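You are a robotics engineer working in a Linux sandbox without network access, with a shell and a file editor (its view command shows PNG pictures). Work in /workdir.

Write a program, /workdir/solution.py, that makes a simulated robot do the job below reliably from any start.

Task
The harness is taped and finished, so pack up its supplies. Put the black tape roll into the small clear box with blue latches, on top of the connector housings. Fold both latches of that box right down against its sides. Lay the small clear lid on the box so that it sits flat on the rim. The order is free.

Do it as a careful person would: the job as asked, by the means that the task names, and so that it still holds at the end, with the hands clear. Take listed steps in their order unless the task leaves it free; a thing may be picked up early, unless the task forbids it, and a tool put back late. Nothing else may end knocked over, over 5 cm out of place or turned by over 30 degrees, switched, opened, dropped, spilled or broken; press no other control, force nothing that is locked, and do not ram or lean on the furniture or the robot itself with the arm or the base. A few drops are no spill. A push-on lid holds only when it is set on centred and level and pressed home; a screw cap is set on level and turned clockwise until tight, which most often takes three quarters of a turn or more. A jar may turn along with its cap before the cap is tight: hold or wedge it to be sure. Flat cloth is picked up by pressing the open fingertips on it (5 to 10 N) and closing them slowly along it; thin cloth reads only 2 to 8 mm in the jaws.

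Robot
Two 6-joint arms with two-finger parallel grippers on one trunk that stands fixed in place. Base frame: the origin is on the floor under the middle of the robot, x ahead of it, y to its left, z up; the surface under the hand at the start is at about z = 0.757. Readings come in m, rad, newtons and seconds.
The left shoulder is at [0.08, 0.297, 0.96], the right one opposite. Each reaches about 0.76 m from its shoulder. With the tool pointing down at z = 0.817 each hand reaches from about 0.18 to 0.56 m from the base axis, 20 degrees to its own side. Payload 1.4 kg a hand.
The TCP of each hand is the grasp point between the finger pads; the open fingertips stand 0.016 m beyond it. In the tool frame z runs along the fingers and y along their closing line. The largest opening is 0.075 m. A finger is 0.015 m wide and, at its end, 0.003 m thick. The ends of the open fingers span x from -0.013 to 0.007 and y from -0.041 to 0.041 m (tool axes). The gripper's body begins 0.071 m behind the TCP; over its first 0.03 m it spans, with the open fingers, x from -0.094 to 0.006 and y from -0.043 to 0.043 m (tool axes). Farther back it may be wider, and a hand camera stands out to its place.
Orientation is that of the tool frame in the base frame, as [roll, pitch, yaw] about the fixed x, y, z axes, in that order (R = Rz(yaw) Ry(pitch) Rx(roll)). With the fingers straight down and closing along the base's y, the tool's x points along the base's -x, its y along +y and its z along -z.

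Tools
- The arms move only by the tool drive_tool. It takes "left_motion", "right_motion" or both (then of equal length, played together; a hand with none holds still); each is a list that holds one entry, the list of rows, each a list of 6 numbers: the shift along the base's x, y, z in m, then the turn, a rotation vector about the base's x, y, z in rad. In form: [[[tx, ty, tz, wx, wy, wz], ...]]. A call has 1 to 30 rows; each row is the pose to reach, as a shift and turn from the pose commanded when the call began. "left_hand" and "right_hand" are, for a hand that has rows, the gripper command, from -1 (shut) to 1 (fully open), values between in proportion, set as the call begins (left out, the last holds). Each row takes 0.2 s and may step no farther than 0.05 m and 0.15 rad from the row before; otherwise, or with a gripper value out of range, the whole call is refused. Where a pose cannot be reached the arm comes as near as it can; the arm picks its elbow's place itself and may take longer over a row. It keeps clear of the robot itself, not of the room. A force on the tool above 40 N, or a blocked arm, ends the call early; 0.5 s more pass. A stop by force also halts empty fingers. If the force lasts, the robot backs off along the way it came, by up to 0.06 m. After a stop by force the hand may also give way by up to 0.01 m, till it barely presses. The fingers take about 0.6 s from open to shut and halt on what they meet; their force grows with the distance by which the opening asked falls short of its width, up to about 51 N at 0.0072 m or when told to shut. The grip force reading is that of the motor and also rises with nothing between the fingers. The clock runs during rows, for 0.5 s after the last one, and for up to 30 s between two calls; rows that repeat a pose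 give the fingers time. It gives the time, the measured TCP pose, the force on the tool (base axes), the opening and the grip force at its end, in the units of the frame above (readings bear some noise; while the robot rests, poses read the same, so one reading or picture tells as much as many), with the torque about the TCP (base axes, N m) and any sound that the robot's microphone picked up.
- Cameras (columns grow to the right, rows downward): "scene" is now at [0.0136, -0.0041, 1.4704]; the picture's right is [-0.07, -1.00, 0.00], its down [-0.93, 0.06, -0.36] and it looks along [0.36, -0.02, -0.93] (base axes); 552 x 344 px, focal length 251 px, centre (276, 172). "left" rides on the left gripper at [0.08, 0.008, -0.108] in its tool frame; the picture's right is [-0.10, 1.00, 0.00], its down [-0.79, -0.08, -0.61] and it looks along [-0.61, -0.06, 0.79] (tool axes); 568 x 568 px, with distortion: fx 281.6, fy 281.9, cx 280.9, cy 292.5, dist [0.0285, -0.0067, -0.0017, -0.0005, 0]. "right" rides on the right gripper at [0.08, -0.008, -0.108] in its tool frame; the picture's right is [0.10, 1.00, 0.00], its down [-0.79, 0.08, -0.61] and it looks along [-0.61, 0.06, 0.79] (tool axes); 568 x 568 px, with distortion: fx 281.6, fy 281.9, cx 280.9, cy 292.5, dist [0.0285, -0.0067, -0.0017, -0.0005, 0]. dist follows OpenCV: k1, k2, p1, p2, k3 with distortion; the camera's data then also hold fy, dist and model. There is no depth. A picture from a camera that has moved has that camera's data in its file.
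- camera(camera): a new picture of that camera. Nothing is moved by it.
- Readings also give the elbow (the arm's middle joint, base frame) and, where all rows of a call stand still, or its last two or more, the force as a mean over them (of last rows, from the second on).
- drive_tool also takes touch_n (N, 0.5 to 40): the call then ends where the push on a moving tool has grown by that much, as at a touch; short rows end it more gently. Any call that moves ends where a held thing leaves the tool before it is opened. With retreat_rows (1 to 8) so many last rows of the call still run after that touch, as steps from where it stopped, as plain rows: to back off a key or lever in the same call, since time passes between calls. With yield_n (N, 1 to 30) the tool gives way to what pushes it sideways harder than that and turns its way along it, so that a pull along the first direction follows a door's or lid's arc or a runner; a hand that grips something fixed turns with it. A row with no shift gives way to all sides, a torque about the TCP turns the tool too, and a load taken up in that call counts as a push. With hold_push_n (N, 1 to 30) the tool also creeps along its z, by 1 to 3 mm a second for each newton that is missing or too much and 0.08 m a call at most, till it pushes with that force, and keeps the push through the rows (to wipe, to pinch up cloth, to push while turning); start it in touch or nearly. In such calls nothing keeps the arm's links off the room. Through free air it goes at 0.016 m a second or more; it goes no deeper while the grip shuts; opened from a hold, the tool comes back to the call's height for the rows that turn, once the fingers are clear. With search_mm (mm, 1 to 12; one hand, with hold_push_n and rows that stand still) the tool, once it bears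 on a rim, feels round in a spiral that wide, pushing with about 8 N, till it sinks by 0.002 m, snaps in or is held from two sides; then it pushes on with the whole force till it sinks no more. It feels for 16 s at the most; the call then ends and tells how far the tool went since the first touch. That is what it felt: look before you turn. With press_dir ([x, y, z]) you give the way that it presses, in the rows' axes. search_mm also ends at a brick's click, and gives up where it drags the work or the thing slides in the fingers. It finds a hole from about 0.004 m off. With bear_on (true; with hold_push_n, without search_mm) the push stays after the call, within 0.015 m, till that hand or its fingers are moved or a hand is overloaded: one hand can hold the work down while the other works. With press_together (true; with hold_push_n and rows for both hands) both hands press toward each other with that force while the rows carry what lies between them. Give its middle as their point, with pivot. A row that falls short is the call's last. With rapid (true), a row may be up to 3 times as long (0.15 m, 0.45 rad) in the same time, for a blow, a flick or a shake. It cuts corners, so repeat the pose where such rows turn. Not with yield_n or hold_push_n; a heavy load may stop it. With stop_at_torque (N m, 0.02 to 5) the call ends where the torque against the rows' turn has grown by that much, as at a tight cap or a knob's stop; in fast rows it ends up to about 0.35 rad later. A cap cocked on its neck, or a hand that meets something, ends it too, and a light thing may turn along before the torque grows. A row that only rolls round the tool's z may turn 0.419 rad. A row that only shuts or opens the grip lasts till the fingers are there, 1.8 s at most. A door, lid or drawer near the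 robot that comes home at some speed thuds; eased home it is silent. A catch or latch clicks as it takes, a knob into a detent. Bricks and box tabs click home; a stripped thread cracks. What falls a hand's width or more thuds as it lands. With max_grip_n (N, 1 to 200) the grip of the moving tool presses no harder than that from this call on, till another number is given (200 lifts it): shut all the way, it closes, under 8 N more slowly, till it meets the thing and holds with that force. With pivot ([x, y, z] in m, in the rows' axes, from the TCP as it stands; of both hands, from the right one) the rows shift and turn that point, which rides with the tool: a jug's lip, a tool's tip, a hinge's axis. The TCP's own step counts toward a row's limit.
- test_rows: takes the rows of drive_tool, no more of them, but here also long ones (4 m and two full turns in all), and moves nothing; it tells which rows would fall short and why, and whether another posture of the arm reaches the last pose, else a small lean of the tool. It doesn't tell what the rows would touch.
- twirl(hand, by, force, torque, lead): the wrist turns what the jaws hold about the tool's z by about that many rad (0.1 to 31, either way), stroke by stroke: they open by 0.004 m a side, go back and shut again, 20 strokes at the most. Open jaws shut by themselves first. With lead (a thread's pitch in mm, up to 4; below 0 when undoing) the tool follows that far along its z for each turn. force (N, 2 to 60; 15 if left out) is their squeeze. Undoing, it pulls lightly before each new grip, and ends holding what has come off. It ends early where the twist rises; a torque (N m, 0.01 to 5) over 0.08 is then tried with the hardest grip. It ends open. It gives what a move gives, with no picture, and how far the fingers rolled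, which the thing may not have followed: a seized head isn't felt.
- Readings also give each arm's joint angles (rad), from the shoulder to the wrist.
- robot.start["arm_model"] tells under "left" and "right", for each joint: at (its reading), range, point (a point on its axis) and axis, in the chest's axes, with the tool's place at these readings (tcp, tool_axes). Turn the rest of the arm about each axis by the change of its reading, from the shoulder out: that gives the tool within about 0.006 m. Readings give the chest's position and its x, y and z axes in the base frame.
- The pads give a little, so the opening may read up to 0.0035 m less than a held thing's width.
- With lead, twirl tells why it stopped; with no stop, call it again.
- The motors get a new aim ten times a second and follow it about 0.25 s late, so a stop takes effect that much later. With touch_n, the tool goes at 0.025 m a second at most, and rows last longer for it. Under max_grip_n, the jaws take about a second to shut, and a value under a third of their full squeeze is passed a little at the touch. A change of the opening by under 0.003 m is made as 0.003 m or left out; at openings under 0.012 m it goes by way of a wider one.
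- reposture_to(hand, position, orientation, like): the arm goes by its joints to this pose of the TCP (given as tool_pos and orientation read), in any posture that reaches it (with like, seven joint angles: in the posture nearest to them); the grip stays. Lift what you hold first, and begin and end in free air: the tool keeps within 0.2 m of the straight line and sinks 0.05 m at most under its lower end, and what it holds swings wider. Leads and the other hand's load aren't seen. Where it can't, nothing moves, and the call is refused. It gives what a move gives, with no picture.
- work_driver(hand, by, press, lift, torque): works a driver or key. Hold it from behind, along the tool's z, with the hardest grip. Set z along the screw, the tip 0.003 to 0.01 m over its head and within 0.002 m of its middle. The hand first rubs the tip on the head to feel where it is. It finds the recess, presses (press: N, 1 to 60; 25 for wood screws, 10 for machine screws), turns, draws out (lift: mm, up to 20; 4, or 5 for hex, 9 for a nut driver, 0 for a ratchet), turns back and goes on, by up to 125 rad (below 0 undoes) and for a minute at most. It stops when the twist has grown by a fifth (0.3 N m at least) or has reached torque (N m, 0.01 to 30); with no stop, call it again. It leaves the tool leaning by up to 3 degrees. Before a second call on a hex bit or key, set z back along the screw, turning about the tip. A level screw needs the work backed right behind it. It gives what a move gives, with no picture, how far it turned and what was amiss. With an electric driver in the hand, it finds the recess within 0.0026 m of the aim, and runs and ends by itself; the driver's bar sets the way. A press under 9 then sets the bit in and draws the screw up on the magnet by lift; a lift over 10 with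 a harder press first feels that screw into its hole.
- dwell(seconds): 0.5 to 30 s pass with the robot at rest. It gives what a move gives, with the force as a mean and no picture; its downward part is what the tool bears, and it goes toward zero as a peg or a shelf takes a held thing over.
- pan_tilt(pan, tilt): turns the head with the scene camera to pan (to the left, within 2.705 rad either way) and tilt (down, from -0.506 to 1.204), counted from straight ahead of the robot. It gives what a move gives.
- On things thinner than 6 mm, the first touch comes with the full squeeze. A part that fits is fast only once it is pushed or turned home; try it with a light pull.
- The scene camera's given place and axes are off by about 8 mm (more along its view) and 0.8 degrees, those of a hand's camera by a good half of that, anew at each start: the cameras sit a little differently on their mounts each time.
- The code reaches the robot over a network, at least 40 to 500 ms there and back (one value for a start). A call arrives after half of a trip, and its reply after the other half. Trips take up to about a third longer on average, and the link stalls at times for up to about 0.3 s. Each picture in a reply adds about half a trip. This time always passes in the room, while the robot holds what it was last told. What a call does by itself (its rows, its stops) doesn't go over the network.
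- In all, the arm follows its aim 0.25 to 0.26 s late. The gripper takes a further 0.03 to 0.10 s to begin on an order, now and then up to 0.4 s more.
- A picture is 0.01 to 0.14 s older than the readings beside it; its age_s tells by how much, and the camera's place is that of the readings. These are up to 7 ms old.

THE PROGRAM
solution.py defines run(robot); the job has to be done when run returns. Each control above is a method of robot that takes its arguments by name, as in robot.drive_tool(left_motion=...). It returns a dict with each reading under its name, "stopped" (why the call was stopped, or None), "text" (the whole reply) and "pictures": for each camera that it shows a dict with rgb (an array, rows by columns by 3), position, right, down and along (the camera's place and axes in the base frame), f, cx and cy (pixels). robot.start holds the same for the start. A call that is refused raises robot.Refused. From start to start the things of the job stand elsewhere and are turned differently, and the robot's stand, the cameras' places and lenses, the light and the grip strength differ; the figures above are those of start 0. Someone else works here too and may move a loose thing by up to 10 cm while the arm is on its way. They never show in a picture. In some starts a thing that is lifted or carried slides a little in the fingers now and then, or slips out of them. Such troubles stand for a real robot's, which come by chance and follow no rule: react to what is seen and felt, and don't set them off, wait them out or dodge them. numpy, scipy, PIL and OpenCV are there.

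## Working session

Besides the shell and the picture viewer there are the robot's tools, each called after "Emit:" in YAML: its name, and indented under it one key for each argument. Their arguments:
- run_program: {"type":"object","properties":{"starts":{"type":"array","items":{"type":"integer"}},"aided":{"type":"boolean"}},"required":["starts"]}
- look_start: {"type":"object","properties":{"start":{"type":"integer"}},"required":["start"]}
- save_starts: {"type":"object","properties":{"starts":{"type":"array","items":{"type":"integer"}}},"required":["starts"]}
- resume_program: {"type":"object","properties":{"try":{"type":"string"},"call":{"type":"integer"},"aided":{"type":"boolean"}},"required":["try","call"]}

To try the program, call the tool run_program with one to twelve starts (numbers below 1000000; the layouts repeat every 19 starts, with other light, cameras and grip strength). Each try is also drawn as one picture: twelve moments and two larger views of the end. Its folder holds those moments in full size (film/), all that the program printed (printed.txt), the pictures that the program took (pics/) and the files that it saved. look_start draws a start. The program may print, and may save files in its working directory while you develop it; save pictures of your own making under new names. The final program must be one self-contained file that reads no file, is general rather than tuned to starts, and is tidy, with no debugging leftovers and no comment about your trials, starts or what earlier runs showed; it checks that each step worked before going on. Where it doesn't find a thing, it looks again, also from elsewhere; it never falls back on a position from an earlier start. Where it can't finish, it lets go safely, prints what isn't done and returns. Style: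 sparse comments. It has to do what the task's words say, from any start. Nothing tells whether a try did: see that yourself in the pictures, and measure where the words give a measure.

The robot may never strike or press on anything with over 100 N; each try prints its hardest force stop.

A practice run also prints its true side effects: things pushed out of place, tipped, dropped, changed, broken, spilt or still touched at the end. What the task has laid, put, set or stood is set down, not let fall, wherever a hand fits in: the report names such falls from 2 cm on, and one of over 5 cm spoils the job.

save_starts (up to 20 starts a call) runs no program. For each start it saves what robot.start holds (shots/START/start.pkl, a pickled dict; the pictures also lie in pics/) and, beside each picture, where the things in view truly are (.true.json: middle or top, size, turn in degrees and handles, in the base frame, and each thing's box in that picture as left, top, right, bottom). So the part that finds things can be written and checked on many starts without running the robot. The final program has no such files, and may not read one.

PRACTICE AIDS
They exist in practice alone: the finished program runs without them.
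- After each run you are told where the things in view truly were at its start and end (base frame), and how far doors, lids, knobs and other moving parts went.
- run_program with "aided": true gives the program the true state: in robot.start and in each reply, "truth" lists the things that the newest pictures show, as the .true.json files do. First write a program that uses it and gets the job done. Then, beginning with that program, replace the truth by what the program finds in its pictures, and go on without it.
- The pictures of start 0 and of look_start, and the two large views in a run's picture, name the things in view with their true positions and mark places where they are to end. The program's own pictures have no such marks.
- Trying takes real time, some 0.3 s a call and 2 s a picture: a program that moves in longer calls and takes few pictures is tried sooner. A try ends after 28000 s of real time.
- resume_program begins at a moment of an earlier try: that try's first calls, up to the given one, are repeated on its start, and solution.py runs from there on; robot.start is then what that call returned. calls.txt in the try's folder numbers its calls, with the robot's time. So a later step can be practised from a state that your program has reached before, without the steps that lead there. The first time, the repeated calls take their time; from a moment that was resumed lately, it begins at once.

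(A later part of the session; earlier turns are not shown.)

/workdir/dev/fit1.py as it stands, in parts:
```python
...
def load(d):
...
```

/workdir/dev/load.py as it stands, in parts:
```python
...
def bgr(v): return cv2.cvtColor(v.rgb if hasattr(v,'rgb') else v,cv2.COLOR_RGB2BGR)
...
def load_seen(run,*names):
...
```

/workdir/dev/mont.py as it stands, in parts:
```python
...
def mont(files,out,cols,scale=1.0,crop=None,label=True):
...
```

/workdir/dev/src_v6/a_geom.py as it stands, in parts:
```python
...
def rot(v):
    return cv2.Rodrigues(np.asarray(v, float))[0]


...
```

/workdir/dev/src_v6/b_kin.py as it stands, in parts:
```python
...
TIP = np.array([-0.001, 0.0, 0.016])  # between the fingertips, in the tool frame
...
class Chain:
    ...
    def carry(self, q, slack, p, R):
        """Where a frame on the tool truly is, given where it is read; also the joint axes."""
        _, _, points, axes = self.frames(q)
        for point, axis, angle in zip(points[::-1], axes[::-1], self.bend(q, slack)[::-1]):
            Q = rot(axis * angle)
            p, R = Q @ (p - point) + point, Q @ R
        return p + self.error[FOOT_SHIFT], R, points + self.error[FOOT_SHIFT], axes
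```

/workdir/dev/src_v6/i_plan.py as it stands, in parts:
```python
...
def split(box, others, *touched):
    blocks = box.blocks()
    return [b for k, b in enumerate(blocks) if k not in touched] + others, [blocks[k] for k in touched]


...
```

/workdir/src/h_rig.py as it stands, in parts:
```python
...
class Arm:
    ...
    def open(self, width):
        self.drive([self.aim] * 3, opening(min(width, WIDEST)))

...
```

Emit:
run_program:
  starts: [13,14,15,16,17,18,0,1,8]
  aided: true

```text
start 13: the program ran to its end; ended at 280 s after 146 calls; force stops 0; side effects: small box is still touched; picture: runs/043_start13/film.png
truly, at the start (base frame, m): left latch of the small parts box middle [0.524, 0.163, 0.823], turned to 180.0 degrees (shut 0.0, open 180.0); right latch of the small parts box middle [0.476, 0.047, 0.823], turned to 180.0 degrees (shut 0.0, open 180.0); insulating tape middle [0.705, -0.119, 0.769], turned -23.0 degrees; small parts box middle [0.5, 0.105, 0.787], turned -113.0 degrees; small box lid middle [0.46, -0.168, 0.769], turned -164.0 degrees; small box rim top [0.5, 0.105, 0.814], turned -113.0 degrees; connector housing middle [0.446, 0.095, 0.768], turned 175.0 degrees; connector housing middle [0.474, 0.083, 0.768], turned -14.0 degrees; connector housing middle [0.458, 0.123, 0.768], turned 154.0 degrees; connector housing middle [0.502, 0.071, 0.768], turned -4.0 degrees; connector housing middle [0.486, 0.111, 0.768], turned -94.0 degrees; connector housing middle [0.53, 0.059, 0.768], turned -136.0 degrees; connector housing middle [0.47, 0.151, 0.768], turned -112.0 degrees; connector housing middle [0.514, 0.099, 0.768], turned -113.0 degrees; connector housing middle [0.498, 0.139, 0.768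], turned 136.0 degrees; connector housing middle [0.542, 0.087, 0.768], turned -44.0 degrees
truly, at the end (base frame, m): left latch of the small parts box middle [0.521, 0.174, 0.793], turned to -0.0 degrees (shut 0.0, open 180.0); right latch of the small parts box middle [0.459, 0.046, 0.814], turned to 110.9 degrees (shut 0.0, open 180.0); insulating tape middle [0.705, -0.119, 0.769], turned -23.0 degrees; small parts box middle [0.493, 0.115, 0.787], turned -116.0 degrees; small box lid middle [0.46, -0.168, 0.769], turned -164.0 degrees; small box rim top [0.493, 0.115, 0.814], turned -116.0 degrees; connector housing middle [0.535, 0.094, 0.768], turned -46.0 degrees; connector housing middle [0.548, 0.122, 0.768], turned -2.0 degrees; connector housing middle [0.522, 0.067, 0.768], turned -139.0 degrees; connector housing middle [0.508, 0.107, 0.768], turned -116.0 degrees; connector housing middle [0.521, 0.134, 0.768], turned 41.0 degrees; connector housing middle [0.495, 0.08, 0.768], turned -7.0 degrees; connector housing middle [0.48, 0.12, 0.768], turned -97.0 degrees; connector housing middle [0.493, 0.148, 0.768], turned 133.0 degrees; connector housing middle [0.467, 0.093, 0.768], turned -17.0 degrees; connector housing middle [0.453, 0.134, 0.768], turned 151.0 degrees
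truly, parts that move: left latch of the small parts box turns from 0 (shut) to 180 (open) degrees: 180 at the start, -0 to 180 on the way, -0 at the end; right latch of the small parts box turns from 0 (shut) to 180 (open) degrees: 180 at the start, 110.9 to 180 on the way, 110.9 at the end; tester power switch turns from -22 (shut) to 22 (open) degrees: -22 at the start, -22 to -22 on the way, -22 at the end; test button slides from 0 (shut) to 4 (open) mm: -0 at the start, -0 to -0 on the way, -0 at the end
['there is no clear way for the left arm.', 'there is no clear way for the left arm.', 'there is no clear way for the left arm.', 'there is no clear way for the left arm.', 'there is no clear way for the left arm.', 'there is no clear way for the left arm.', 'there is no clear way for the left arm.', 'there is no clear way for the left arm.', 'there is no clear way for the left arm.', 'there is no clear way for the left arm.', 'there is no clear way for the left arm.', 'there is no clear way for the left arm.', 'there is no clear way for the left arm.', 'there is no clear way for the left arm.', 'there is no clear way for the left arm.', 'there is no clear way for the left arm.', 'there is no clear way for the left arm.'] []

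start 14: the program ran to its end; ended at 1068 s after 568 calls; force stops 0; side effects: none; picture: runs/043_start14/film.png
truly, at the start (base frame, m): left latch of the small parts box middle [0.621, 0.1, 0.828], turned to 180.0 degrees (shut 0.0, open 180.0); right latch of the small parts box middle [0.536, 0.007, 0.828], turned to 180.0 degrees (shut 0.0, open 180.0); insulating tape middle [0.673, -0.061, 0.776], turned 31.0 degrees; small parts box middle [0.578, 0.053, 0.792], turned -132.0 degrees; small box lid middle [0.369, -0.139, 0.775], turned 168.0 degrees; small box rim top [0.578, 0.053, 0.82], turned -132.0 degrees; connector housing middle [0.524, 0.062, 0.774], turned 156.0 degrees; connector housing middle [0.545, 0.084, 0.774], turned 135.0 degrees; connector housing middle [0.565, 0.107, 0.774], turned -131.0 degrees; connector housing middle [0.547, 0.041, 0.774], turned -34.0 degrees; connector housing middle [0.567, 0.064, 0.774], turned -113.0 degrees; connector housing middle [0.588, 0.086, 0.774], turned 116.0 degrees; connector housing middle [0.569, 0.021, 0.774], turned -23.0 degrees; 6-way harness connector middle [0.604, 0.193, 0.77], turned -133.0 degrees; small black harness plug middle [0.584, 0.277, 0.768], turned 133.0 degrees; connector housing middle [0.59, 0.043, 0.774], turned -133.0 degrees
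truly, at the end (base frame, m): left latch of the small parts box middle [0.618, 0.099, 0.799], turned to -0.0 degrees (shut 0.0, open 180.0); right latch of the small parts box middle [0.523, 0.01, 0.799], turned to -0.0 degrees (shut 0.0, open 180.0); insulating tape middle [0.574, 0.055, 0.788], turned 46.0 degrees; small parts box middle [0.571, 0.054, 0.792], turned -137.0 degrees; small box lid middle [0.581, 0.065, 0.83], turned -136.0 degrees; small box rim top [0.571, 0.054, 0.82], turned -137.0 degrees
truly, parts that move: left latch of the small parts box turns from 0 (shut) to 180 (open) degrees: 180 at the start, -0 to 180 on the way, -0 at the end; right latch of the small parts box turns from 0 (shut) to 180 (open) degrees: 180 at the start, -0 to 180 on the way, -0 at the end; tester power switch turns from -22 (shut) to 22 (open) degrees: -22 at the start, -22 to -22 on the way, -22 at the end; test button slides from 0 (shut) to 4 (open) mm: -0 at the start, -0 to -0 on the way, -0 at the end
["a pose is out of the left arm's reach.", 'the lid has moved.', 'the fingers missed what they were to take.'] [(493, ' lid -1 -1 z 65 yaw 0 tilt 0'), (568, ' lid -15 -1 z 65 yaw 1 tilt 0')]

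start 15: the program ran to its end; ended at 758 s after 424 calls; force stops 0; side effects: none; picture: runs/043_start15/film.png
truly, at the start (base frame, m): left latch of the small parts box middle [0.569, 0.083, 0.831], turned to 180.0 degrees (shut 0.0, open 180.0); right latch of the small parts box middle [0.468, 0.008, 0.831], turned to 180.0 degrees (shut 0.0, open 180.0); insulating tape middle [0.623, -0.057, 0.777], turned 24.0 degrees; small parts box middle [0.519, 0.046, 0.795], turned -143.0 degrees; small box lid middle [0.371, -0.065, 0.777], turned 131.0 degrees; small box rim top [0.519, 0.046, 0.822], turned -143.0 degrees; connector housing middle [0.467, 0.064, 0.776], turned 145.0 degrees; connector housing middle [0.491, 0.082, 0.776], turned 124.0 degrees; connector housing middle [0.485, 0.04, 0.776], turned -45.0 degrees; connector housing middle [0.516, 0.101, 0.776], turned -142.0 degrees; connector housing middle [0.51, 0.058, 0.776], turned -124.0 degrees; connector housing middle [0.504, 0.015, 0.776], turned -34.0 degrees; connector housing middle [0.534, 0.076, 0.776], turned 105.0 degrees; connector housing middle [0.528, 0.033, 0.776], turned -144.0 degrees; connector housing middle [0.552, 0.052, 0.776], turned 15.0 degrees; connector housing middle [0.522, -0.009, 0.776], turned -166.0 degrees
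truly, at the end (base frame, m): left latch of the small parts box middle [0.573, 0.08, 0.802], turned to -0.0 degrees (shut 0.0, open 180.0); right latch of the small parts box middle [0.466, 0.007, 0.802], turned to -0.0 degrees (shut 0.0, open 180.0); insulating tape middle [0.519, 0.043, 0.79], turned 24.0 degrees; small parts box middle [0.52, 0.043, 0.795], turned -145.0 degrees; small box lid middle [0.526, 0.039, 0.832], turned -147.0 degrees; small box rim top [0.52, 0.043, 0.822], turned -145.0 degrees
truly, parts that move: left latch of the small parts box turns from 0 (shut) to 180 (open) degrees: 180 at the start, -0 to 180 on the way, -0 at the end; right latch of the small parts box turns from 0 (shut) to 180 (open) degrees: 180 at the start, -0 to 180 on the way, -0 at the end; tester power switch turns from -22 (shut) to 22 (open) degrees: -22 at the start, -22 to -22 on the way, -22 at the end; test button slides from 0 (shut) to 4 (open) mm: -0 at the start, -0 to -0 on the way, -0 at the end
[] [(352, ' lid 1 0 z 65 yaw -1 tilt 0'), (424, ' lid -3 7 z 65 yaw -2 tilt 0')]

start 16: the program ran to its end; ended at 768 s after 415 calls; force stops 0; side effects: none; picture: runs/043_start16/film.png
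truly, at the start (base frame, m): left latch of the small parts box middle [0.499, 0.181, 0.832], turned to 180.0 degrees (shut 0.0, open 180.0); right latch of the small parts box middle [0.486, 0.055, 0.832], turned to 180.0 degrees (shut 0.0, open 180.0); insulating tape middle [0.518, -0.238, 0.778], turned 71.0 degrees; small parts box middle [0.492, 0.118, 0.796], turned -96.0 degrees; small box lid middle [0.381, -0.135, 0.778], turned 80.0 degrees; small box rim top [0.492, 0.118, 0.823], turned -96.0 degrees; connector housing middle [0.444, 0.092, 0.777], turned -168.0 degrees; connector housing middle [0.474, 0.089, 0.777], turned 3.0 degrees; connector housing middle [0.447, 0.123, 0.777], turned 171.0 degrees; connector housing middle [0.477, 0.12, 0.777], turned -77.0 degrees; connector housing middle [0.504, 0.086, 0.777], turned 13.0 degrees; connector housing middle [0.45, 0.153, 0.777], turned -95.0 degrees; connector housing middle [0.507, 0.116, 0.777], turned -96.0 degrees; connector housing middle [0.48, 0.15, 0.777], turned 153.0 degrees; connector housing middle [0.535, 0.083, 0.777], turned -119.0 degrees; connector housing middle [0.51, 0.147, 0.777], turned 62.0 degrees
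truly, at the end (base frame, m): left latch of the small parts box middle [0.508, 0.182, 0.803], turned to -0.0 degrees (shut 0.0, open 180.0); right latch of the small parts box middle [0.494, 0.053, 0.803], turned to -0.0 degrees (shut 0.0, open 180.0); insulating tape middle [0.5, 0.116, 0.792], turned 70.0 degrees; small parts box middle [0.501, 0.118, 0.796], turned -96.0 degrees; small box lid middle [0.501, 0.106, 0.833], turned 84.0 degrees; small box rim top [0.501, 0.118, 0.823], turned -96.0 degrees
truly, parts that move: left latch of the small parts box turns from 0 (shut) to 180 (open) degrees: 180 at the start, -0 to 180 on the way, -0 at the end; right latch of the small parts box turns from 0 (shut) to 180 (open) degrees: 180 at the start, -0 to 180 on the way, -0 at the end; tester power switch turns from -22 (shut) to 22 (open) degrees: -22 at the start, -22 to -22 on the way, -22 at the end; test button slides from 0 (shut) to 4 (open) mm: -0 at the start, -0 to -0 on the way, -0 at the end
['the fingers missed what they were to take.'] [(348, ' lid 9 -1 z 65 yaw 0 tilt 0'), (415, ' lid 12 1 z 65 yaw 0 tilt 0')]

start 17: the program ran to its end; ended at 842 s after 419 calls; force stops 0; side effects: none; picture: runs/043_start17/film.png
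truly, at the start (base frame, m): left latch of the small parts box middle [0.527, 0.065, 0.824], turned to 180.0 degrees (shut 0.0, open 180.0); right latch of the small parts box middle [0.426, -0.01, 0.824], turned to 180.0 degrees (shut 0.0, open 180.0); insulating tape middle [0.424, -0.313, 0.77], turned -138.0 degrees; small parts box middle [0.477, 0.028, 0.788], turned -144.0 degrees; small box lid middle [0.339, -0.19, 0.77], turned -37.0 degrees; small box rim top [0.477, 0.028, 0.815], turned -144.0 degrees; connector housing middle [0.425, 0.046, 0.769], turned 145.0 degrees; connector housing middle [0.45, 0.064, 0.769], turned 123.0 degrees; connector housing middle [0.474, 0.082, 0.769], turned -143.0 degrees; connector housing middle [0.443, 0.022, 0.769], turned -45.0 degrees; connector housing middle [0.468, 0.04, 0.769], turned -124.0 degrees; connector housing middle [0.492, 0.058, 0.769], turned 105.0 degrees; connector housing middle [0.461, -0.003, 0.769], turned -35.0 degrees; connector housing middle [0.486, 0.015, 0.769], turned -144.0 degrees; connector housing middle [0.479, -0.027, 0.769], turned -167.0 degrees; connector housing middle [0.51, 0.033, 0.769], turned 15.0 degrees
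truly, at the end (base frame, m): left latch of the small parts box middle [0.533, 0.067, 0.795], turned to -0.0 degrees (shut 0.0, open 180.0); right latch of the small parts box middle [0.426, -0.008, 0.795], turned to -0.0 degrees (shut 0.0, open 180.0); insulating tape middle [0.479, 0.029, 0.783], turned -138.0 degrees; small parts box middle [0.479, 0.029, 0.788], turned -145.0 degrees; small box lid middle [0.479, 0.009, 0.825], turned 34.0 degrees; small box rim top [0.479, 0.029, 0.815], turned -145.0 degrees; small plug housing middle [0.577, -0.566, 0.777], turned 108.0 degrees; small plug housing middle [0.575, -0.577, 0.777], turned 159.0 degrees; grey lead terminal farther from the olive bench middle [0.511, -0.284, 0.762], turned 162.0 degrees
truly, parts that move: left latch of the small parts box turns from 0 (shut) to 180 (open) degrees: 180 at the start, -0 to 180 on the way, -0 at the end; right latch of the small parts box turns from 0 (shut) to 180 (open) degrees: 180 at the start, -0 to 180 on the way, -0 at the end; test button slides from 0 (shut) to 4 (open) mm: -0 at the start, -0 to -0 on the way, -0 at the end; tester power switch turns from -22 (shut) to 22 (open) degrees: -22 at the start, -22 to -22 on the way, -22 at the end
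[] [(346, ' lid 1 -2 z 65 yaw 0 tilt 0'), (419, ' lid 11 16 z 65 yaw -1 tilt 0')]

start 18: the program ran to its end; ended at 914 s after 444 calls; force stops 0; side effects: none; picture: runs/043_start18/film.png
truly, at the start (base frame, m): left latch of the small parts box middle [0.54, -0.047, 0.819], turned to 180.0 degrees (shut 0.0, open 180.0); right latch of the small parts box middle [0.487, -0.162, 0.819], turned to 180.0 degrees (shut 0.0, open 180.0); insulating tape middle [0.475, -0.31, 0.765], turned 72.0 degrees; small parts box middle [0.514, -0.105, 0.783], turned -115.0 degrees; small box lid middle [0.317, -0.24, 0.765], turned 16.0 degrees; small box rim top [0.514, -0.105, 0.81], turned -115.0 degrees; connector housing middle [0.485, -0.058, 0.764], turned -114.0 degrees; connector housing middle [0.472, -0.086, 0.764], turned 152.0 degrees; connector housing middle [0.459, -0.113, 0.764], turned 174.0 degrees; connector housing middle [0.512, -0.071, 0.764], turned 134.0 degrees; connector housing middle [0.5, -0.098, 0.764], turned -96.0 degrees; connector housing middle [0.487, -0.126, 0.764], turned -16.0 degrees; connector housing middle [0.54, -0.083, 0.764], turned 44.0 degrees; connector housing middle [0.527, -0.111, 0.764], turned -115.0 degrees; connector housing middle [0.515, -0.139, 0.764], turned -6.0 degrees; connector housing middle [0.543, -0.151, 0.764], turned -138.0 degrees
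truly, at the end (base frame, m): left latch of the small parts box middle [0.55, -0.047, 0.79], turned to -0.0 degrees (shut 0.0, open 180.0); right latch of the small parts box middle [0.486, -0.16, 0.79], turned to -0.0 degrees (shut 0.0, open 180.0); insulating tape middle [0.516, -0.104, 0.779], turned 72.0 degrees; small parts box middle [0.518, -0.104, 0.783], turned -119.0 degrees; small box lid middle [0.521, -0.101, 0.82], turned 61.0 degrees; small box rim top [0.518, -0.104, 0.81], turned -119.0 degrees
truly, parts that move: left latch of the small parts box turns from 0 (shut) to 180 (open) degrees: 180 at the start, -0 to 180 on the way, -0 at the end; right latch of the small parts box turns from 0 (shut) to 180 (open) degrees: 180 at the start, -0 to 180 on the way, -0 at the end; tester power switch turns from -22 (shut) to 22 (open) degrees: -22 at the start, -22 to -22 on the way, -22 at the end; test button slides from 0 (shut) to 4 (open) mm: -0 at the start, -0 to -0 on the way, -0 at the end
['the box is not as it was expected.', 'the fingers missed what they were to take.'] [(381, ' lid -1 0 z 65 yaw 0 tilt 0'), (444, ' lid -4 1 z 65 yaw 0 tilt 0')]

start 0: the program ran to its end; ended at 989 s after 466 calls; force stops 0; side effects: none; picture: runs/043_start0/film.png
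truly, at the start (base frame, m): left latch of the small parts box middle [0.498, 0.196, 0.821], turned to 180.0 degrees (shut 0.0, open 180.0); right latch of the small parts box middle [0.424, 0.094, 0.821], turned to 180.0 degrees (shut 0.0, open 180.0); insulating tape middle [0.48, -0.212, 0.766], turned 19.0 degrees; small parts box middle [0.461, 0.145, 0.785], turned -126.0 degrees; small box lid middle [0.388, -0.03, 0.767], turned 120.0 degrees; small box rim top [0.461, 0.145, 0.812], turned -126.0 degrees; connector housing middle [0.423, 0.172, 0.766], turned 141.0 degrees; connector housing middle [0.406, 0.147, 0.766], turned 162.0 degrees; connector housing middle [0.441, 0.197, 0.766], turned -125.0 degrees; connector housing middle [0.448, 0.154, 0.766], turned -107.0 degrees; connector housing middle [0.43, 0.13, 0.766], turned -27.0 degrees; connector housing middle [0.466, 0.179, 0.766], turned 123.0 degrees; connector housing middle [0.473, 0.136, 0.766], turned -126.0 degrees; connector housing middle [0.455, 0.112, 0.766], turned -17.0 degrees; connector housing middle [0.491, 0.161, 0.766], turned 32.0 degrees; small black harness plug middle [0.504, 0.304, 0.76], turned 137.0 degrees
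truly, at the end (base frame, m): left latch of the small parts box middle [0.5, 0.197, 0.792], turned to -0.0 degrees (shut 0.0, open 180.0); right latch of the small parts box middle [0.423, 0.092, 0.792], turned to -0.0 degrees (shut 0.0, open 180.0); insulating tape middle [0.464, 0.148, 0.78], turned 18.0 degrees; small parts box middle [0.462, 0.144, 0.785], turned -127.0 degrees; small box lid middle [0.456, 0.151, 0.822], turned 50.0 degrees; small box rim top [0.462, 0.144, 0.812], turned -127.0 degrees; small black harness plug middle [0.504, 0.304, 0.76], turned 137.0 degrees
truly, parts that move: left latch of the small parts box turns from 0 (shut) to 180 (open) degrees: 180 at the start, -0 to 180 on the way, -0 at the end; right latch of the small parts box turns from 0 (shut) to 180 (open) degrees: 180 at the start, -0 to 180 on the way, -0 at the end; tester power switch turns from -22 (shut) to 22 (open) degrees: -22 at the start, -22 to -22 on the way, -22 at the end; test button slides from 0 (shut) to 4 (open) mm: -0 at the start, -0 to -0 on the way, -0 at the end
[] [(390, ' lid 1 -0 z 65 yaw 0 tilt 0'), (466, ' lid -2 -9 z 65 yaw -3 tilt 0')]

start 1: the program ran to its end; ended at 1367 s after 670 calls; force stops 0; side effects: none; picture: runs/043_start1/film.png
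truly, at the start (base frame, m): left latch of the small parts box middle [0.555, 0.182, 0.825], turned to 180.0 degrees (shut 0.0, open 180.0); right latch of the small parts box middle [0.436, 0.222, 0.825], turned to 180.0 degrees (shut 0.0, open 180.0); insulating tape middle [0.665, -0.026, 0.77], turned 11.0 degrees; small parts box middle [0.495, 0.202, 0.789], turned 161.0 degrees; small box lid middle [0.339, 0.052, 0.771], turned 57.0 degrees; small box rim top [0.495, 0.202, 0.816], turned 161.0 degrees; connector housing middle [0.481, 0.255, 0.77], turned 90.0 degrees; connector housing middle [0.471, 0.226, 0.77], turned -100.0 degrees; connector housing middle [0.462, 0.198, 0.77], turned -90.0 degrees; connector housing middle [0.452, 0.169, 0.77], turned 138.0 degrees; connector housing middle [0.51, 0.246, 0.77], turned 68.0 degrees; connector housing middle [0.5, 0.217, 0.77], turned -180.0 degrees; connector housing middle [0.491, 0.188, 0.77], turned 161.0 degrees; connector housing middle [0.481, 0.159, 0.77], turned -130.0 degrees; connector housing middle [0.539, 0.236, 0.77], turned 162.0 degrees; small black harness plug middle [0.546, 0.379, 0.764], turned 136.0 degrees
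truly, at the end (base frame, m): left latch of the small parts box middle [0.556, 0.183, 0.796], turned to -0.0 degrees (shut 0.0, open 180.0); right latch of the small parts box middle [0.434, 0.226, 0.796], turned to -0.0 degrees (shut 0.0, open 180.0); insulating tape middle [0.497, 0.205, 0.784], turned 85.0 degrees; small parts box middle [0.495, 0.204, 0.789], turned 161.0 degrees; small box lid middle [0.481, 0.204, 0.826], turned -15.0 degrees; small box rim top [0.495, 0.204, 0.816], turned 161.0 degrees; connector housing middle [0.481, 0.257, 0.77], turned 90.0 degrees; small black harness plug middle [0.546, 0.379, 0.764], turned 136.0 degrees; connector housing middle [0.47, 0.229, 0.77], turned -102.0 degrees; connector housing middle [0.462, 0.2, 0.77], turned -88.0 degrees; connector housing middle [0.511, 0.246, 0.77], turned 67.0 degrees
truly, parts that move: left latch of the small parts box turns from 0 (shut) to 180 (open) degrees: 180 at the start, -0 to 180 on the way, -0 at the end; right latch of the small parts box turns from 0 (shut) to 180 (open) degrees: 180 at the start, -0 to 180 on the way, -0 at the end; tester power switch turns from -22 (shut) to 22 (open) degrees: -22 at the start, -22 to -22 on the way, -22 at the end; test button slides from 0 (shut) to 4 (open) mm: -0 at the start, -0 to -0 on the way, -0 at the end
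['the right arm did not get through: out of reach.', 'a thing is out of reach.', 'the box is out of reach.', 'the tape was not found.', 'the fingers missed what they were to take.', 'the right arm did not get through: out of reach.'] [(604, ' lid 2 2 z 65 yaw -1 tilt 0'), (670, ' lid 13 5 z 65 yaw 4 tilt 0')]

start 8: the program ran to its end; ended at 837 s after 455 calls; force stops 0; side effects: none; picture: runs/043_start8/film.png
truly, at the start (base frame, m): left latch of the small parts box middle [0.626, 0.016, 0.815], turned to 180.0 degrees (shut 0.0, open 180.0); right latch of the small parts box middle [0.509, 0.061, 0.815], turned to 180.0 degrees (shut 0.0, open 180.0); insulating tape middle [0.502, -0.226, 0.76], turned 122.0 degrees; small parts box middle [0.567, 0.039, 0.779], turned 159.0 degrees; small box lid middle [0.378, -0.139, 0.761], turned -53.0 degrees; small box rim top [0.567, 0.039, 0.806], turned 159.0 degrees; connector housing middle [0.533, 0.036, 0.76], turned -92.0 degrees; connector housing middle [0.544, 0.064, 0.76], turned -103.0 degrees; connector housing middle [0.522, 0.007, 0.76], turned 136.0 degrees; connector housing middle [0.555, 0.092, 0.76], turned 87.0 degrees; 6-way harness connector middle [0.573, 0.184, 0.756], turned -130.0 degrees; connector housing middle [0.562, 0.024, 0.76], turned 158.0 degrees; connector housing middle [0.573, 0.053, 0.76], turned 178.0 degrees; connector housing middle [0.551, -0.004, 0.76], turned -132.0 degrees; connector housing middle [0.584, 0.081, 0.76], turned 66.0 degrees; small black harness plug middle [0.549, 0.267, 0.754], turned 135.0 degrees
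truly, at the end (base frame, m): left latch of the small parts box middle [0.624, 0.012, 0.786], turned to -0.0 degrees (shut 0.0, open 180.0); right latch of the small parts box middle [0.503, 0.059, 0.786], turned to -0.0 degrees (shut 0.0, open 180.0); insulating tape middle [0.568, 0.034, 0.774], turned 138.0 degrees; small parts box middle [0.563, 0.035, 0.779], turned 159.0 degrees; small box lid middle [0.575, 0.031, 0.816], turned -16.0 degrees; small box rim top [0.563, 0.035, 0.806], turned 159.0 degrees
truly, parts that move: left latch of the small parts box turns from 0 (shut) to 180 (open) degrees: 180 at the start, -0 to 180 on the way, -0 at the end; right latch of the small parts box turns from 0 (shut) to 180 (open) degrees: 180 at the start, -0 to 180 on the way, -0 at the end; tester power switch turns from -22 (shut) to 22 (open) degrees: -22 at the start, -22 to -22 on the way, -22 at the end; test button slides from 0 (shut) to 4 (open) mm: -0 at the start, -0 to -0 on the way, -0 at the end
[] [(382, ' lid 1 -1 z 65 yaw 0 tilt 0'), (455, ' lid -13 -1 z 65 yaw 5 tilt 0')]
```

```bash
cd /workdir && echo == 13; grep -v SNAPSHOT runs/043_start13/log.txt | cut -c1-220 | head -16;  echo == 1; cat runs/043_start1/log.txt | cut -c1-190 | awk '/^home/{print; exit} {print}'; echo == 16;  grep -v SNAPSHOT runs/043_start16/log.txt | cut -c1-190 | awk '/^lowered/{p=1} p{print}' | head -14; echo == 14; grep -B4 Setback runs/043_start14/log.txt | cut -c1-190; echo == 18;  grep -B3 Setback runs/043_start18/log.txt | cut -c1-190
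```

```text
== 13
obs0 27 err 0 0 0.0 folds -2 -1 true 0 0 agree [0.83 0.89] box 500 105 -113
  tape [-1.  0.  5.] 0.18 lid [ -1.   0. -11.] -0.5 [15. 14. 21. 17.] | true tape 126 276 z 10 yaw -90 tilt 0  lid 267 70 z 10 yaw -51 tilt 0
chk err -4 6 -0.6 folds -2 -0 true 0 0 agree [0.98 0.97] box 500 105 -113
took r w 2.4; held r w 2.7; chk err -2 1 -1.3 folds -1 -1 true 0 0 agree [0.78 0.75] box 495 109 -114
pinched l w 8.4; tilted l w 8.4; chk err -6 4 1.7 folds 72 -1 true 68 0 agree [0.75 0.91] box 494 111 -115
chk err 0 -3 -0.2 folds 71 -1 true 68 0 agree [0.93 0.75] box 494 111 -115
2 a 55 o 17; 2 a 58 o 18; 5 a 58 o 19; 7 a 81 o 23; 7 a 105 o 25; 7 a 127 o 20; 7 a 129 o 18; 10 a 134 o 16; 12 a 156 o 12; chk err 1 0 0.2 folds 161 -0 true 160 0 agree [0.97 0.75] box 494 110 -115
chk err 1 2 0.7 folds 161 -1 true 160 0 agree [0.82 0.7 ] box 494 110 -115
bite     l tip 2 -16 folds [169.   0.] w 18.6 F [-4.  2.  4.] | box [0.495, 0.117] -116.0 tilt 3
flat     l tip -3 -15 folds [180.   0.] w 12.3 F [ 0. -0.  1.] | box [0.495, 0.114] -115.0 tilt 0
chk err 2 -1 -0.4 folds 180 -0 true 180 0 agree [0.88 0.77] box 495 114 -115
chk err 0 3 -0.8 folds 180 0 true 180 0 agree [0.85 0.84] box 495 114 -115
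took r w 2.7; held r w 2.7; chk err 1 -0 -0.2 folds 179 1 true 180 0 agree [0.62 0.79] box 494 116 -116
pinched l w 8.4; tilted l w 8.7; chk err 1 2 -0.4 folds 179 70 true 180 69 agree [0.79 0.77] box 493 115 -116
Setback: there is no clear way for the left arm.
Setback: there is no clear way for the left arm.
== 1
obs0 27 err 0 0 0.1 folds -0 -2 true 0 0 agree [0.9  0.83] box 495 202 161
  tape [-2. -1.  7.] 0.16 lid [ -2.  -0. -10.] -0.5 [14. -0. 17. 16.] | true tape -235 160 z 9 yaw 30 tilt 0  lid 99 193 z 10 yaw 76 tilt 0
SNAPSHOT obs0 after 65 calls
chk err 2 3 0.5 folds -1 -3 true 0 0 agree [0.93 0.86] box 495 202 161
took l w 2.7; held l w 2.7; chk err 1 -2 -2.0 folds -1 -3 true 0 0 agree [0.72 0.74] box 495 202 162
pinched r w 8.7; tilted r w 8.7; chk err -0 1 -0.6 folds 50 -3 true 51 0 agree [0.74 0.77] box 493 202 161
   TEXT 84 right hand out of reach, approached as far as the arm can: row 15 (row 15: the arm would meet the other arm; short by 0.013 m and 0.017 rad)
Setback: the right arm did not get through: out of reach.
obs1 8 err 1 -0 0.4 folds 51 -2 true 51 0 agree [0.94 0.83] box 493 201 161
  tape [-2. -1.  9.] 0.16 lid [ -3.   1. -10.] -0.5 [19.  0. 17. 17.] | true tape -237 159 z 9 yaw 30 tilt 0  lid 97 191 z 10 yaw 76 tilt 0
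SNAPSHOT obs1 after 116 calls
chk err 1 -0 0.2 folds 51 -2 true 51 0 agree [0.89 0.96] box 493 201 161
took l w 2.7; held l w 2.7; chk err 2 4 -0.8 folds 51 -1 true 51 0 agree [0.88 0.94] box 492 199 162
2 a 45 o 8; 2 a 45 o 11; 5 a 45 o 12; 7 a 58 o 18; 7 a 64 o 19; 10 a 87 o 24; 10 a 105 o 24; 10 a 114 o 23; 10 a 119 o 21; 12 a 130 o 19; 12 a 131 o 18; 15 a 141 o 16; chk err 3 3 0.3 folds 
chk err -3 1 0.4 folds 140 -2 true 150 0 agree [0.75 0.89] box 490 198 162
bite     l tip -2 -12 folds [170.   0.] w 17.1 F [-2. -0.  1.] | box [0.487, 0.199] 161.0 tilt 4
flat     l tip -2 -14 folds [180.   0.] w 12.2 F [ 2. -2.  0.] | box [0.485, 0.2] 162.0 tilt 0
chk err -1 0 -0.7 folds 179 -3 true 180 0 agree [0.91 0.95] box 485 200 162
chk err -0 -1 -0.2 folds 179 -4 true 180 0 agree [0.93 0.81] box 485 200 162
took l w 2.7; chk err -2 -1 0.3 folds 179 -5 true 180 0 agree [0.93 0.75] box 485 205 139
chk err 1 0 1.0 folds 179 -5 true 180 0 agree [0.95 0.76] box 485 205 139
took l w 2.7; held l w 2.7; chk err -2 -1 -0.3 folds 177 -4 true 180 0 agree [0.9  0.64] box 483 203 140
pinched r w 8.4; tilted r w 8.4; chk err 8 -4 -1.3 folds 177 72 true 180 69 agree [0.93 0.7 ] box 480 201 140
chk err 7 4 -0.4 folds 175 73 true 180 69 agree [0.86 0.81] box 480 201 140
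2 a 65 o 19; 2 a 66 o 18; 5 a 69 o 19; 7 a 82 o 22; 7 a 97 o 22; 7 a 111 o 21; 7 a 111 o 19; 10 a 118 o 18; 12 a 138 o 14; chk err 12 2 -0.1 folds 174 136 true 180 134 agree [0.85 0.92] box 
chk err -0 -1 0.2 folds 175 137 true 180 134 agree [0.97 0.91] box 479 201 140
bite     l tip 5 -18 folds [180. 169.] w 18.2 F [ 0. -0.  3.] | box [0.486, 0.195] 141.0 tilt 1
flat     l tip -3 -15 folds [180. 180.] w 11.8 F [-6.  3.  0.] | box [0.48, 0.2] 140.0 tilt 0
chk err 2 -3 -0.1 folds 175 180 true 180 180 agree [0.9  0.88] box 480 200 140
obs2 8 err -0 -0 0.2 folds 179 176 true 180 180 agree [0.93 0.84] box 480 200 140
  tape [-2. -1.  8.] 0.18 lid [ -3.   1. -10.] -0.7 [10. -0. 32. 15.] | true tape -287 54 z 9 yaw 51 tilt 0  lid 13 204 z 10 yaw -83 tilt 0
SNAPSHOT obs2 after 268 calls
chk err -1 1 0.3 folds 180 177 true 180 180 agree [0.92 0.89] box 480 200 140
took l w 2.7; chk err -0 1 -0.3 folds 179 178 true 180 180 agree [0.93 0.92] box 495 204 161
obs3 8 err 2 2 -1.0 folds 173 176 true 180 180 agree [0.67 0.91] box 495 204 161
  tape [-1. -2.  4.] 0.12 lid [ -2.  -1. -10.] -1.2 [10.  3. 16. 17.] | true tape -236 162 z 9 yaw 30 tilt 0  lid 98 195 z 10 yaw 76 tilt 0
SNAPSHOT obs3 after 309 calls
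Setback: a thing is out of reach.
obs4 8 err -1 -2 -0.4 folds 178 177 true 180 180 agree [0.6  0.91] box 495 204 161
  tape [-3. -1.  7.] 0.17 lid [ -2.   0. -10.] -0.7 [11.  0. 32. 22.] | true tape -236 162 z 9 yaw 30 tilt 0  lid 98 195 z 10 yaw 76 tilt 0
SNAPSHOT obs4 after 330 calls
tape (array([-3., -1.,  7.]), -0.007) (array([-2.,  1., 12.]), 0.128) tape -236 162 z 9 yaw 30 tilt 0
grasped  l tipz 14.4 tape -226 164 z 10 yaw 47 tilt 1 w 14.1 F [-7.  5.  2.] | box [0.495, 0.204] 161.0 tilt 0
Setback: the box is out of reach.
obs5 8 err -1 0 -0.3 folds 177 179 true 180 180 agree [0.93 0.97] box 495 204 161
  tape None lid [ -2.  -0. -10.] -0.8 [12. -1. 27. 25.] | true tape -224 164 z 9 yaw 46 tilt 0  lid 98 195 z 10 yaw 76 tilt 0
SNAPSHOT obs5 after 381 calls
Setback: the tape was not found.
obs6 12 err -0 0 -0.1 folds 179 177 true 180 180 agree [0.92 1.  ] box 495 204 161
  tape [-2. -1.  6.] 0.10 lid [  0.   1. -10.] -1.9 [ 9.  1. 17. 11.] | true tape -224 164 z 9 yaw 46 tilt 0  lid 98 195 z 10 yaw 76 tilt 0
SNAPSHOT obs6 after 409 calls
tape (array([-2., -1.,  6.]), 0.0) (array([ 8.,  7., 14.]), 0.204) tape -224 164 z 9 yaw 46 tilt 0
grasped  l tipz 11.6 tape -244 172 z 9 yaw 53 tilt 0 w 0.0 F [-1.  1.  0.] | box [0.495, 0.204] 161.0 tilt 0
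Setback: the fingers missed what they were to take.
obs7 8 err -0 -0 -0.7 folds 176 178 true 180 180 agree [0.76 0.99] box 495 204 161
  tape [-2. -1. 10.] 0.19 lid [ -2.  -0. -10.] -0.2 [14.  2. 27. 24.] | true tape -244 172 z 9 yaw 53 tilt 0  lid 98 195 z 10 yaw 76 tilt 0
SNAPSHOT obs7 after 455 calls
tape (array([-2., -1., 10.]), -0.013) (array([-0.,  4., 12.]), 0.152) tape -244 172 z 9 yaw 53 tilt 0
grasped  l tipz 15.6 tape -234 168 z 9 yaw 73 tilt 0 w 13.7 F [-1.  0.  1.] | box [0.495, 0.204] 161.0 tilt 0
chk err 2 0 -0.0 folds 177 179 true 180 180 agree [0.95 0.96] box 495 204 161
lowered  l tipz 28.0 tape -3 -1 z 23 yaw -76 tilt 2 w 13.7 F [-4.  1.  5.] | box [0.495, 0.204] 161.0 tilt 0
   TEXT 504 right hand out of reach, approached as far as the arm can: row 1 (row 1: the arm can't take that pose from this posture; short by 0.019 m and 0.035 rad)
Setback: the right arm did not get through: out of reach.
obs8 8 err 2 0 -0.6 folds 176 178 true 180 180 agree [0.77 0.87] box 495 204 161
  tape [ 0. -1.  7.] 0.17 lid [ -1.   0. -10.] 0.3 [10.  1. 11. 14.] | true tape -2 -2 z 23 yaw -76 tilt 0  lid 98 195 z 10 yaw 76 tilt 0
SNAPSHOT obs8 after 530 calls
lid (array([ -1.,  -2., -10.]), -0.5, array([28.,  0., 16., 11.])) (array([ -1.,   0., -10.]), 0.3, array([27.,  0.,  0.,  7.]))
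grasped  l tipz 13.6  lid 98 195 z 11 yaw 76 tilt 0 w 5.3 F [ 1. -2.  0.] | box [0.495, 0.204] 161.0 tilt 0
tape (array([ 2., -1.,  7.]), 0.102) (array([ 0., -1.,  7.]), 0.044) tape -2 -2 z 23 yaw -76 tilt 0
over     l tipz 70.6  lid 2 2 z 71 yaw -1 tilt 2 w 5.3 F [-4.  3. -0.] | box [0.495, 0.204] 161.0 tilt 0
home     l tipz 64.1  lid 2 2 z 65 yaw -1 tilt 0 w 5.3 F [ 3. -1.  1.] | box [0.495, 0.204] 161.0 tilt 0
== 16
lowered  r tipz 24.8 tape 2 -1 z 24 yaw -14 tilt 0 w 63.4 F [-8. -6.  1.] | box [0.501, 0.118] -96.0 tilt 0
obs2 8 err -1 -0 -0.6 folds 178 177 true 180 180 agree [0.94 0.95] box 501 118 -96
  tape [-0.  0.  9.] 0.32 lid [ -1.   1. -10.] -0.5 [18. 34. 32. 13.] | true tape 2 -1 z 24 yaw -14 tilt 0  lid 264 -93 z 10 yaw -4 tilt 0
lid (array([ -1.,  -0., -10.]), -0.4, array([31., 60., 32., 12.])) (array([ -1.,   1., -10.]), -0.5, array([26., 56., 26., 12.]))
grasped  l tipz 7.1  lid 263 -93 z 10 yaw -4 tilt 0 w 5.4 F [ 4. -3.  2.] | box [0.501, 0.118] -96.0 tilt 0
tape (array([0., 1., 9.]), 0.114) (array([-0.,  0.,  9.]), 0.11) tape 2 -1 z 24 yaw -14 tilt 0
over     l tipz 68.7  lid 1 -1 z 73 yaw 0 tilt 1 w 5.4 F [ 5. -0.  0.] | box [0.501, 0.118] -96.0 tilt 0
home     l tipz 60.1  lid 1 -2 z 66 yaw 0 tilt 0 w 5.4 F [ 3. -2.  1.] | box [0.501, 0.118] -96.0 tilt 0
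obs3 8 err -1 -1 -0.4 folds 177 178 true 180 180 agree [0.91 0.75] box 501 118 -96
  tape [-1. -0.  8.] 0.10 lid [  1.   4. -10.] -0.6 [ 7. 60. 14. 10.] | true tape 2 -1 z 24 yaw -14 tilt 0  lid 9 -1 z 65 yaw 0 tilt 0
obs4 8 err -2 -0 -0.4 folds 178 177 true 180 180 agree [0.91 0.76] box 501 118 -96
  tape [-1.  0.  7.] 0.08 lid [  0.   2. -10.] -0.8 [ 3. 55. 20. 11.] | true tape 2 -1 z 24 yaw -14 tilt 0  lid 9 -1 z 65 yaw 0 tilt 0
lid (array([ -2.,   2., -10.]), -0.1, array([ 0.,  0., 32.,  9.])) (array([ -2.,  -0., -10.]), 0.0, array([ 0.,  0., 18.,  9.]))
grasped  l tipz 72.7  lid 12 1 z 67 yaw 0 tilt 1 w 0.6 F [ 1.  0. -1.] | box [0.501, 0.118] -96.0 tilt 0
== 14
flat     l tip -3 -13 folds [  0. 180.] w 12.3 F [-1.  1.  0.] | box [0.572, 0.053] -133.0 tilt 0
chk err -1 -2 2.0 folds -3 179 true 0 180 agree [0.7  0.89] box 572 53 -133
chk err 1 -1 -0.4 folds -3 179 true 0 180 agree [0.95 0.95] box 572 53 -133
took r w 2.5; held r w 2.5; chk err 4 -6 -0.4 folds -2 179 true 0 180 agree [0.76 0.47] box 571 52 -134
pinched l w 8.3; tilted l w 8.5; Setback: a pose is out of the left arm's reach.
--
obs3 8 err -1 -0 0.4 folds 180 179 true 180 180 agree [0.97 0.93] box 571 54 -137
  tape [-1. -1. 10.] 0.28 lid [ 1. -2. -9.] -0.1 [32. 31. 12. 24.] | true tape -3 1 z 23 yaw 3 tilt 0  lid 279 3 z 10 yaw -55 tilt 0
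SNAPSHOT obs3 after 323 calls
lid (array([-66.,  67.,  -9.]), 0.9, array([ 3., -1., -0.,  3.])) (array([-66.,  65.,  -9.]), 0.9, array([ 3., -2., -0.,  1.]))
Setback: the lid has moved.
--
  tape [-1. -1. 10.] 0.27 lid [ 0. -1. -9.] 0.3 [25. 18. 13. 17.] | true tape -3 1 z 23 yaw 3 tilt 0  lid 276 98 z 10 yaw -56 tilt 0
SNAPSHOT obs4 after 354 calls
lid (array([ 1., -2., -9.]), 0.5, array([46.,  2.,  5., 32.])) (array([ 0., -1., -9.]), 0.3, array([39.,  3., 10., 25.]))
grasped  l tipz 21.8  lid 275 99 z 10 yaw -56 tilt 0 w 0.0 F [ 3. -3.  0.] | box [0.571, 0.054] -137.0 tilt 0
Setback: the fingers missed what they were to take.
== 18
chk err -2 1 2.2 folds 2 181 true 0 180 agree [0.7  0.87] box 515 -107 -115
chk err 2 -2 0.2 folds 2 182 true 0 180 agree [0.76 0.93] box 515 -107 -115
took r w 2.7; held r w 2.7; chk err -1 1 -0.0 folds 1 182 true 0 180 agree [0.75 0.33] box 514 -107 -115
Setback: the box is not as it was expected.
--
SNAPSHOT obs5 after 381 calls
lid (array([-3., -3., -9.]), 4.6, array([ 7.,  0., 26., 19.])) (array([-0., -1., -9.]), 0.0, array([2., 0., 0., 5.]))
grasped  r tipz 72.7  lid -4 1 z 65 yaw 0 tilt 0 w 0.3 F [ 4.  1. -0.] | box [0.518, -0.104] -119.0 tilt 0
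Setback: the fingers missed what they were to take.
```

```bash
cd /workdir && export OMP_NUM_THREADS=1 OPENBLAS_NUM_THREADS=1; cat > dev/t50.py <<'E'
exec(open('/workdir/dev/load.py').read())
ims=[]
for run in sorted(glob.glob('/workdir/runs/038_*')+glob.glob('/workdir/runs/04[23]_*')):
  run=run.split('/')[-1];last=None
  for label,v,T,O,D in load_seen(run,*['obs%d'%n for n in range(1,16)]):
    if label=='grasped' and last=='lid':
        p,R=v.chain.carry(v.q,v.slack,*v.tool_pose)[:2];t=T['small box lid'];ax=rot(np.radians(t['yaw'])*Z)
        c=np.array(t['centre'])+D['off']-[0,0,0.01]
        print(run,v.chain.points[0][1]>0,'tip',((p+R@TIP-c)@ax*1e3).round(),'lean',np.degrees(np.arcsin(R[2,0])).round(),'w',round(v.width*1e3,1),'onbox' if c[2]>D['job']['table']+0.03 else '')
        if v.width<0.002: ims.append(bgr(v))
    last=label
mont(ims,'/workdir/dev/a.png',2,1.5,(30,60,530,360))
E
python3 dev/t50.py
```

```text
038_start2 True tip [59.  5. 12.] lean -10.0 w 5.3 
038_start2 True tip [58. -1. 10.] lean -10.0 w 5.3 onbox
038_start4 False tip [-58.  -0.  11.] lean -30.0 w 5.3 
038_start4 True tip [58. -0. 13.] lean -20.0 w 4.9 onbox
038_start5 False tip [-57.  -2.  14.] lean -20.0 w 5.2 
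038_start5 True tip [57. -1. 12.] lean -20.0 w 5.2 onbox
038_start6 False tip [-57.  -2.  14.] lean -10.0 w 5.1 
038_start6 False tip [-59.   0.  14.] lean -10.0 w 5.1 onbox
038_start7 False tip [56. -0. 16.] lean -30.0 w 5.3 
038_start7 False tip [60. -2. 13.] lean -30.0 w 4.9 onbox
042_start10 False tip [-57.   1.  11.] lean 0.0 w 5.3 
042_start10 True tip [57.  2.  9.] lean -9.0 w 5.3 onbox
042_start11 False tip [-59.   0.  12.] lean 10.0 w 5.3 
042_start11 True tip [-59.  -1.  18.] lean -10.0 w 0.4 onbox
042_start12 False tip [-54.  -2.  16.] lean -30.0 w 4.9 
042_start12 True tip [-58.  -1.  15.] lean -10.0 w 5.2 onbox
042_start3 True tip [59.  2. 10.] lean 0.0 w 5.4 
042_start3 True tip [58. -0. 15.] lean -10.0 w 5.1 onbox
042_start8 False tip [-61.  -0.  17.] lean -40.0 w 4.8 
042_start9 False tip [58. -1. 13.] lean -10.0 w 5.2 
042_start9 False tip [56. -2. 11.] lean -10.0 w 5.2 onbox
043_start0 True tip [58. -3. 13.] lean -10.0 w 5.3 
043_start0 True tip [-57.  -0.  13.] lean -10.0 w 5.3 onbox
043_start1 True tip [57. -0. 13.] lean -10.0 w 5.3 
043_start1 True tip [59.  0.  9.] lean -10.0 w 5.3 onbox
043_start14 True tip [56.  2. 23.] lean -30.0 w 0.0 
043_start14 True tip [58.  2. 16.] lean -40.0 w 5.1 
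043_start14 True tip [59. -3. 13.] lean -20.0 w 5.2 onbox
043_start15 True tip [59. -3. 15.] lean -20.0 w 5.0 
043_start15 True tip [58.  2. 17.] lean -20.0 w 5.0 onbox
043_start16 True tip [57.  2.  7.] lean -10.0 w 5.4 
043_start16 True tip [61.  0. 15.] lean -11.0 w 0.6 onbox
043_start17 True tip [-56.   1.  10.] lean -10.0 w 5.3 
043_start17 True tip [-59.   1.  14.] lean -10.0 w 5.3 onbox
043_start18 False tip [-58.  -2.  12.] lean -10.0 w 5.3 
043_start18 False tip [-59.   0.  17.] lean -10.0 w 0.3 onbox
043_start8 True tip [-59.   2.  10.] lean 0.0 w 5.2 
043_start8 False tip [-58.  -0.  14.] lean -30.0 w 4.8 onbox
```

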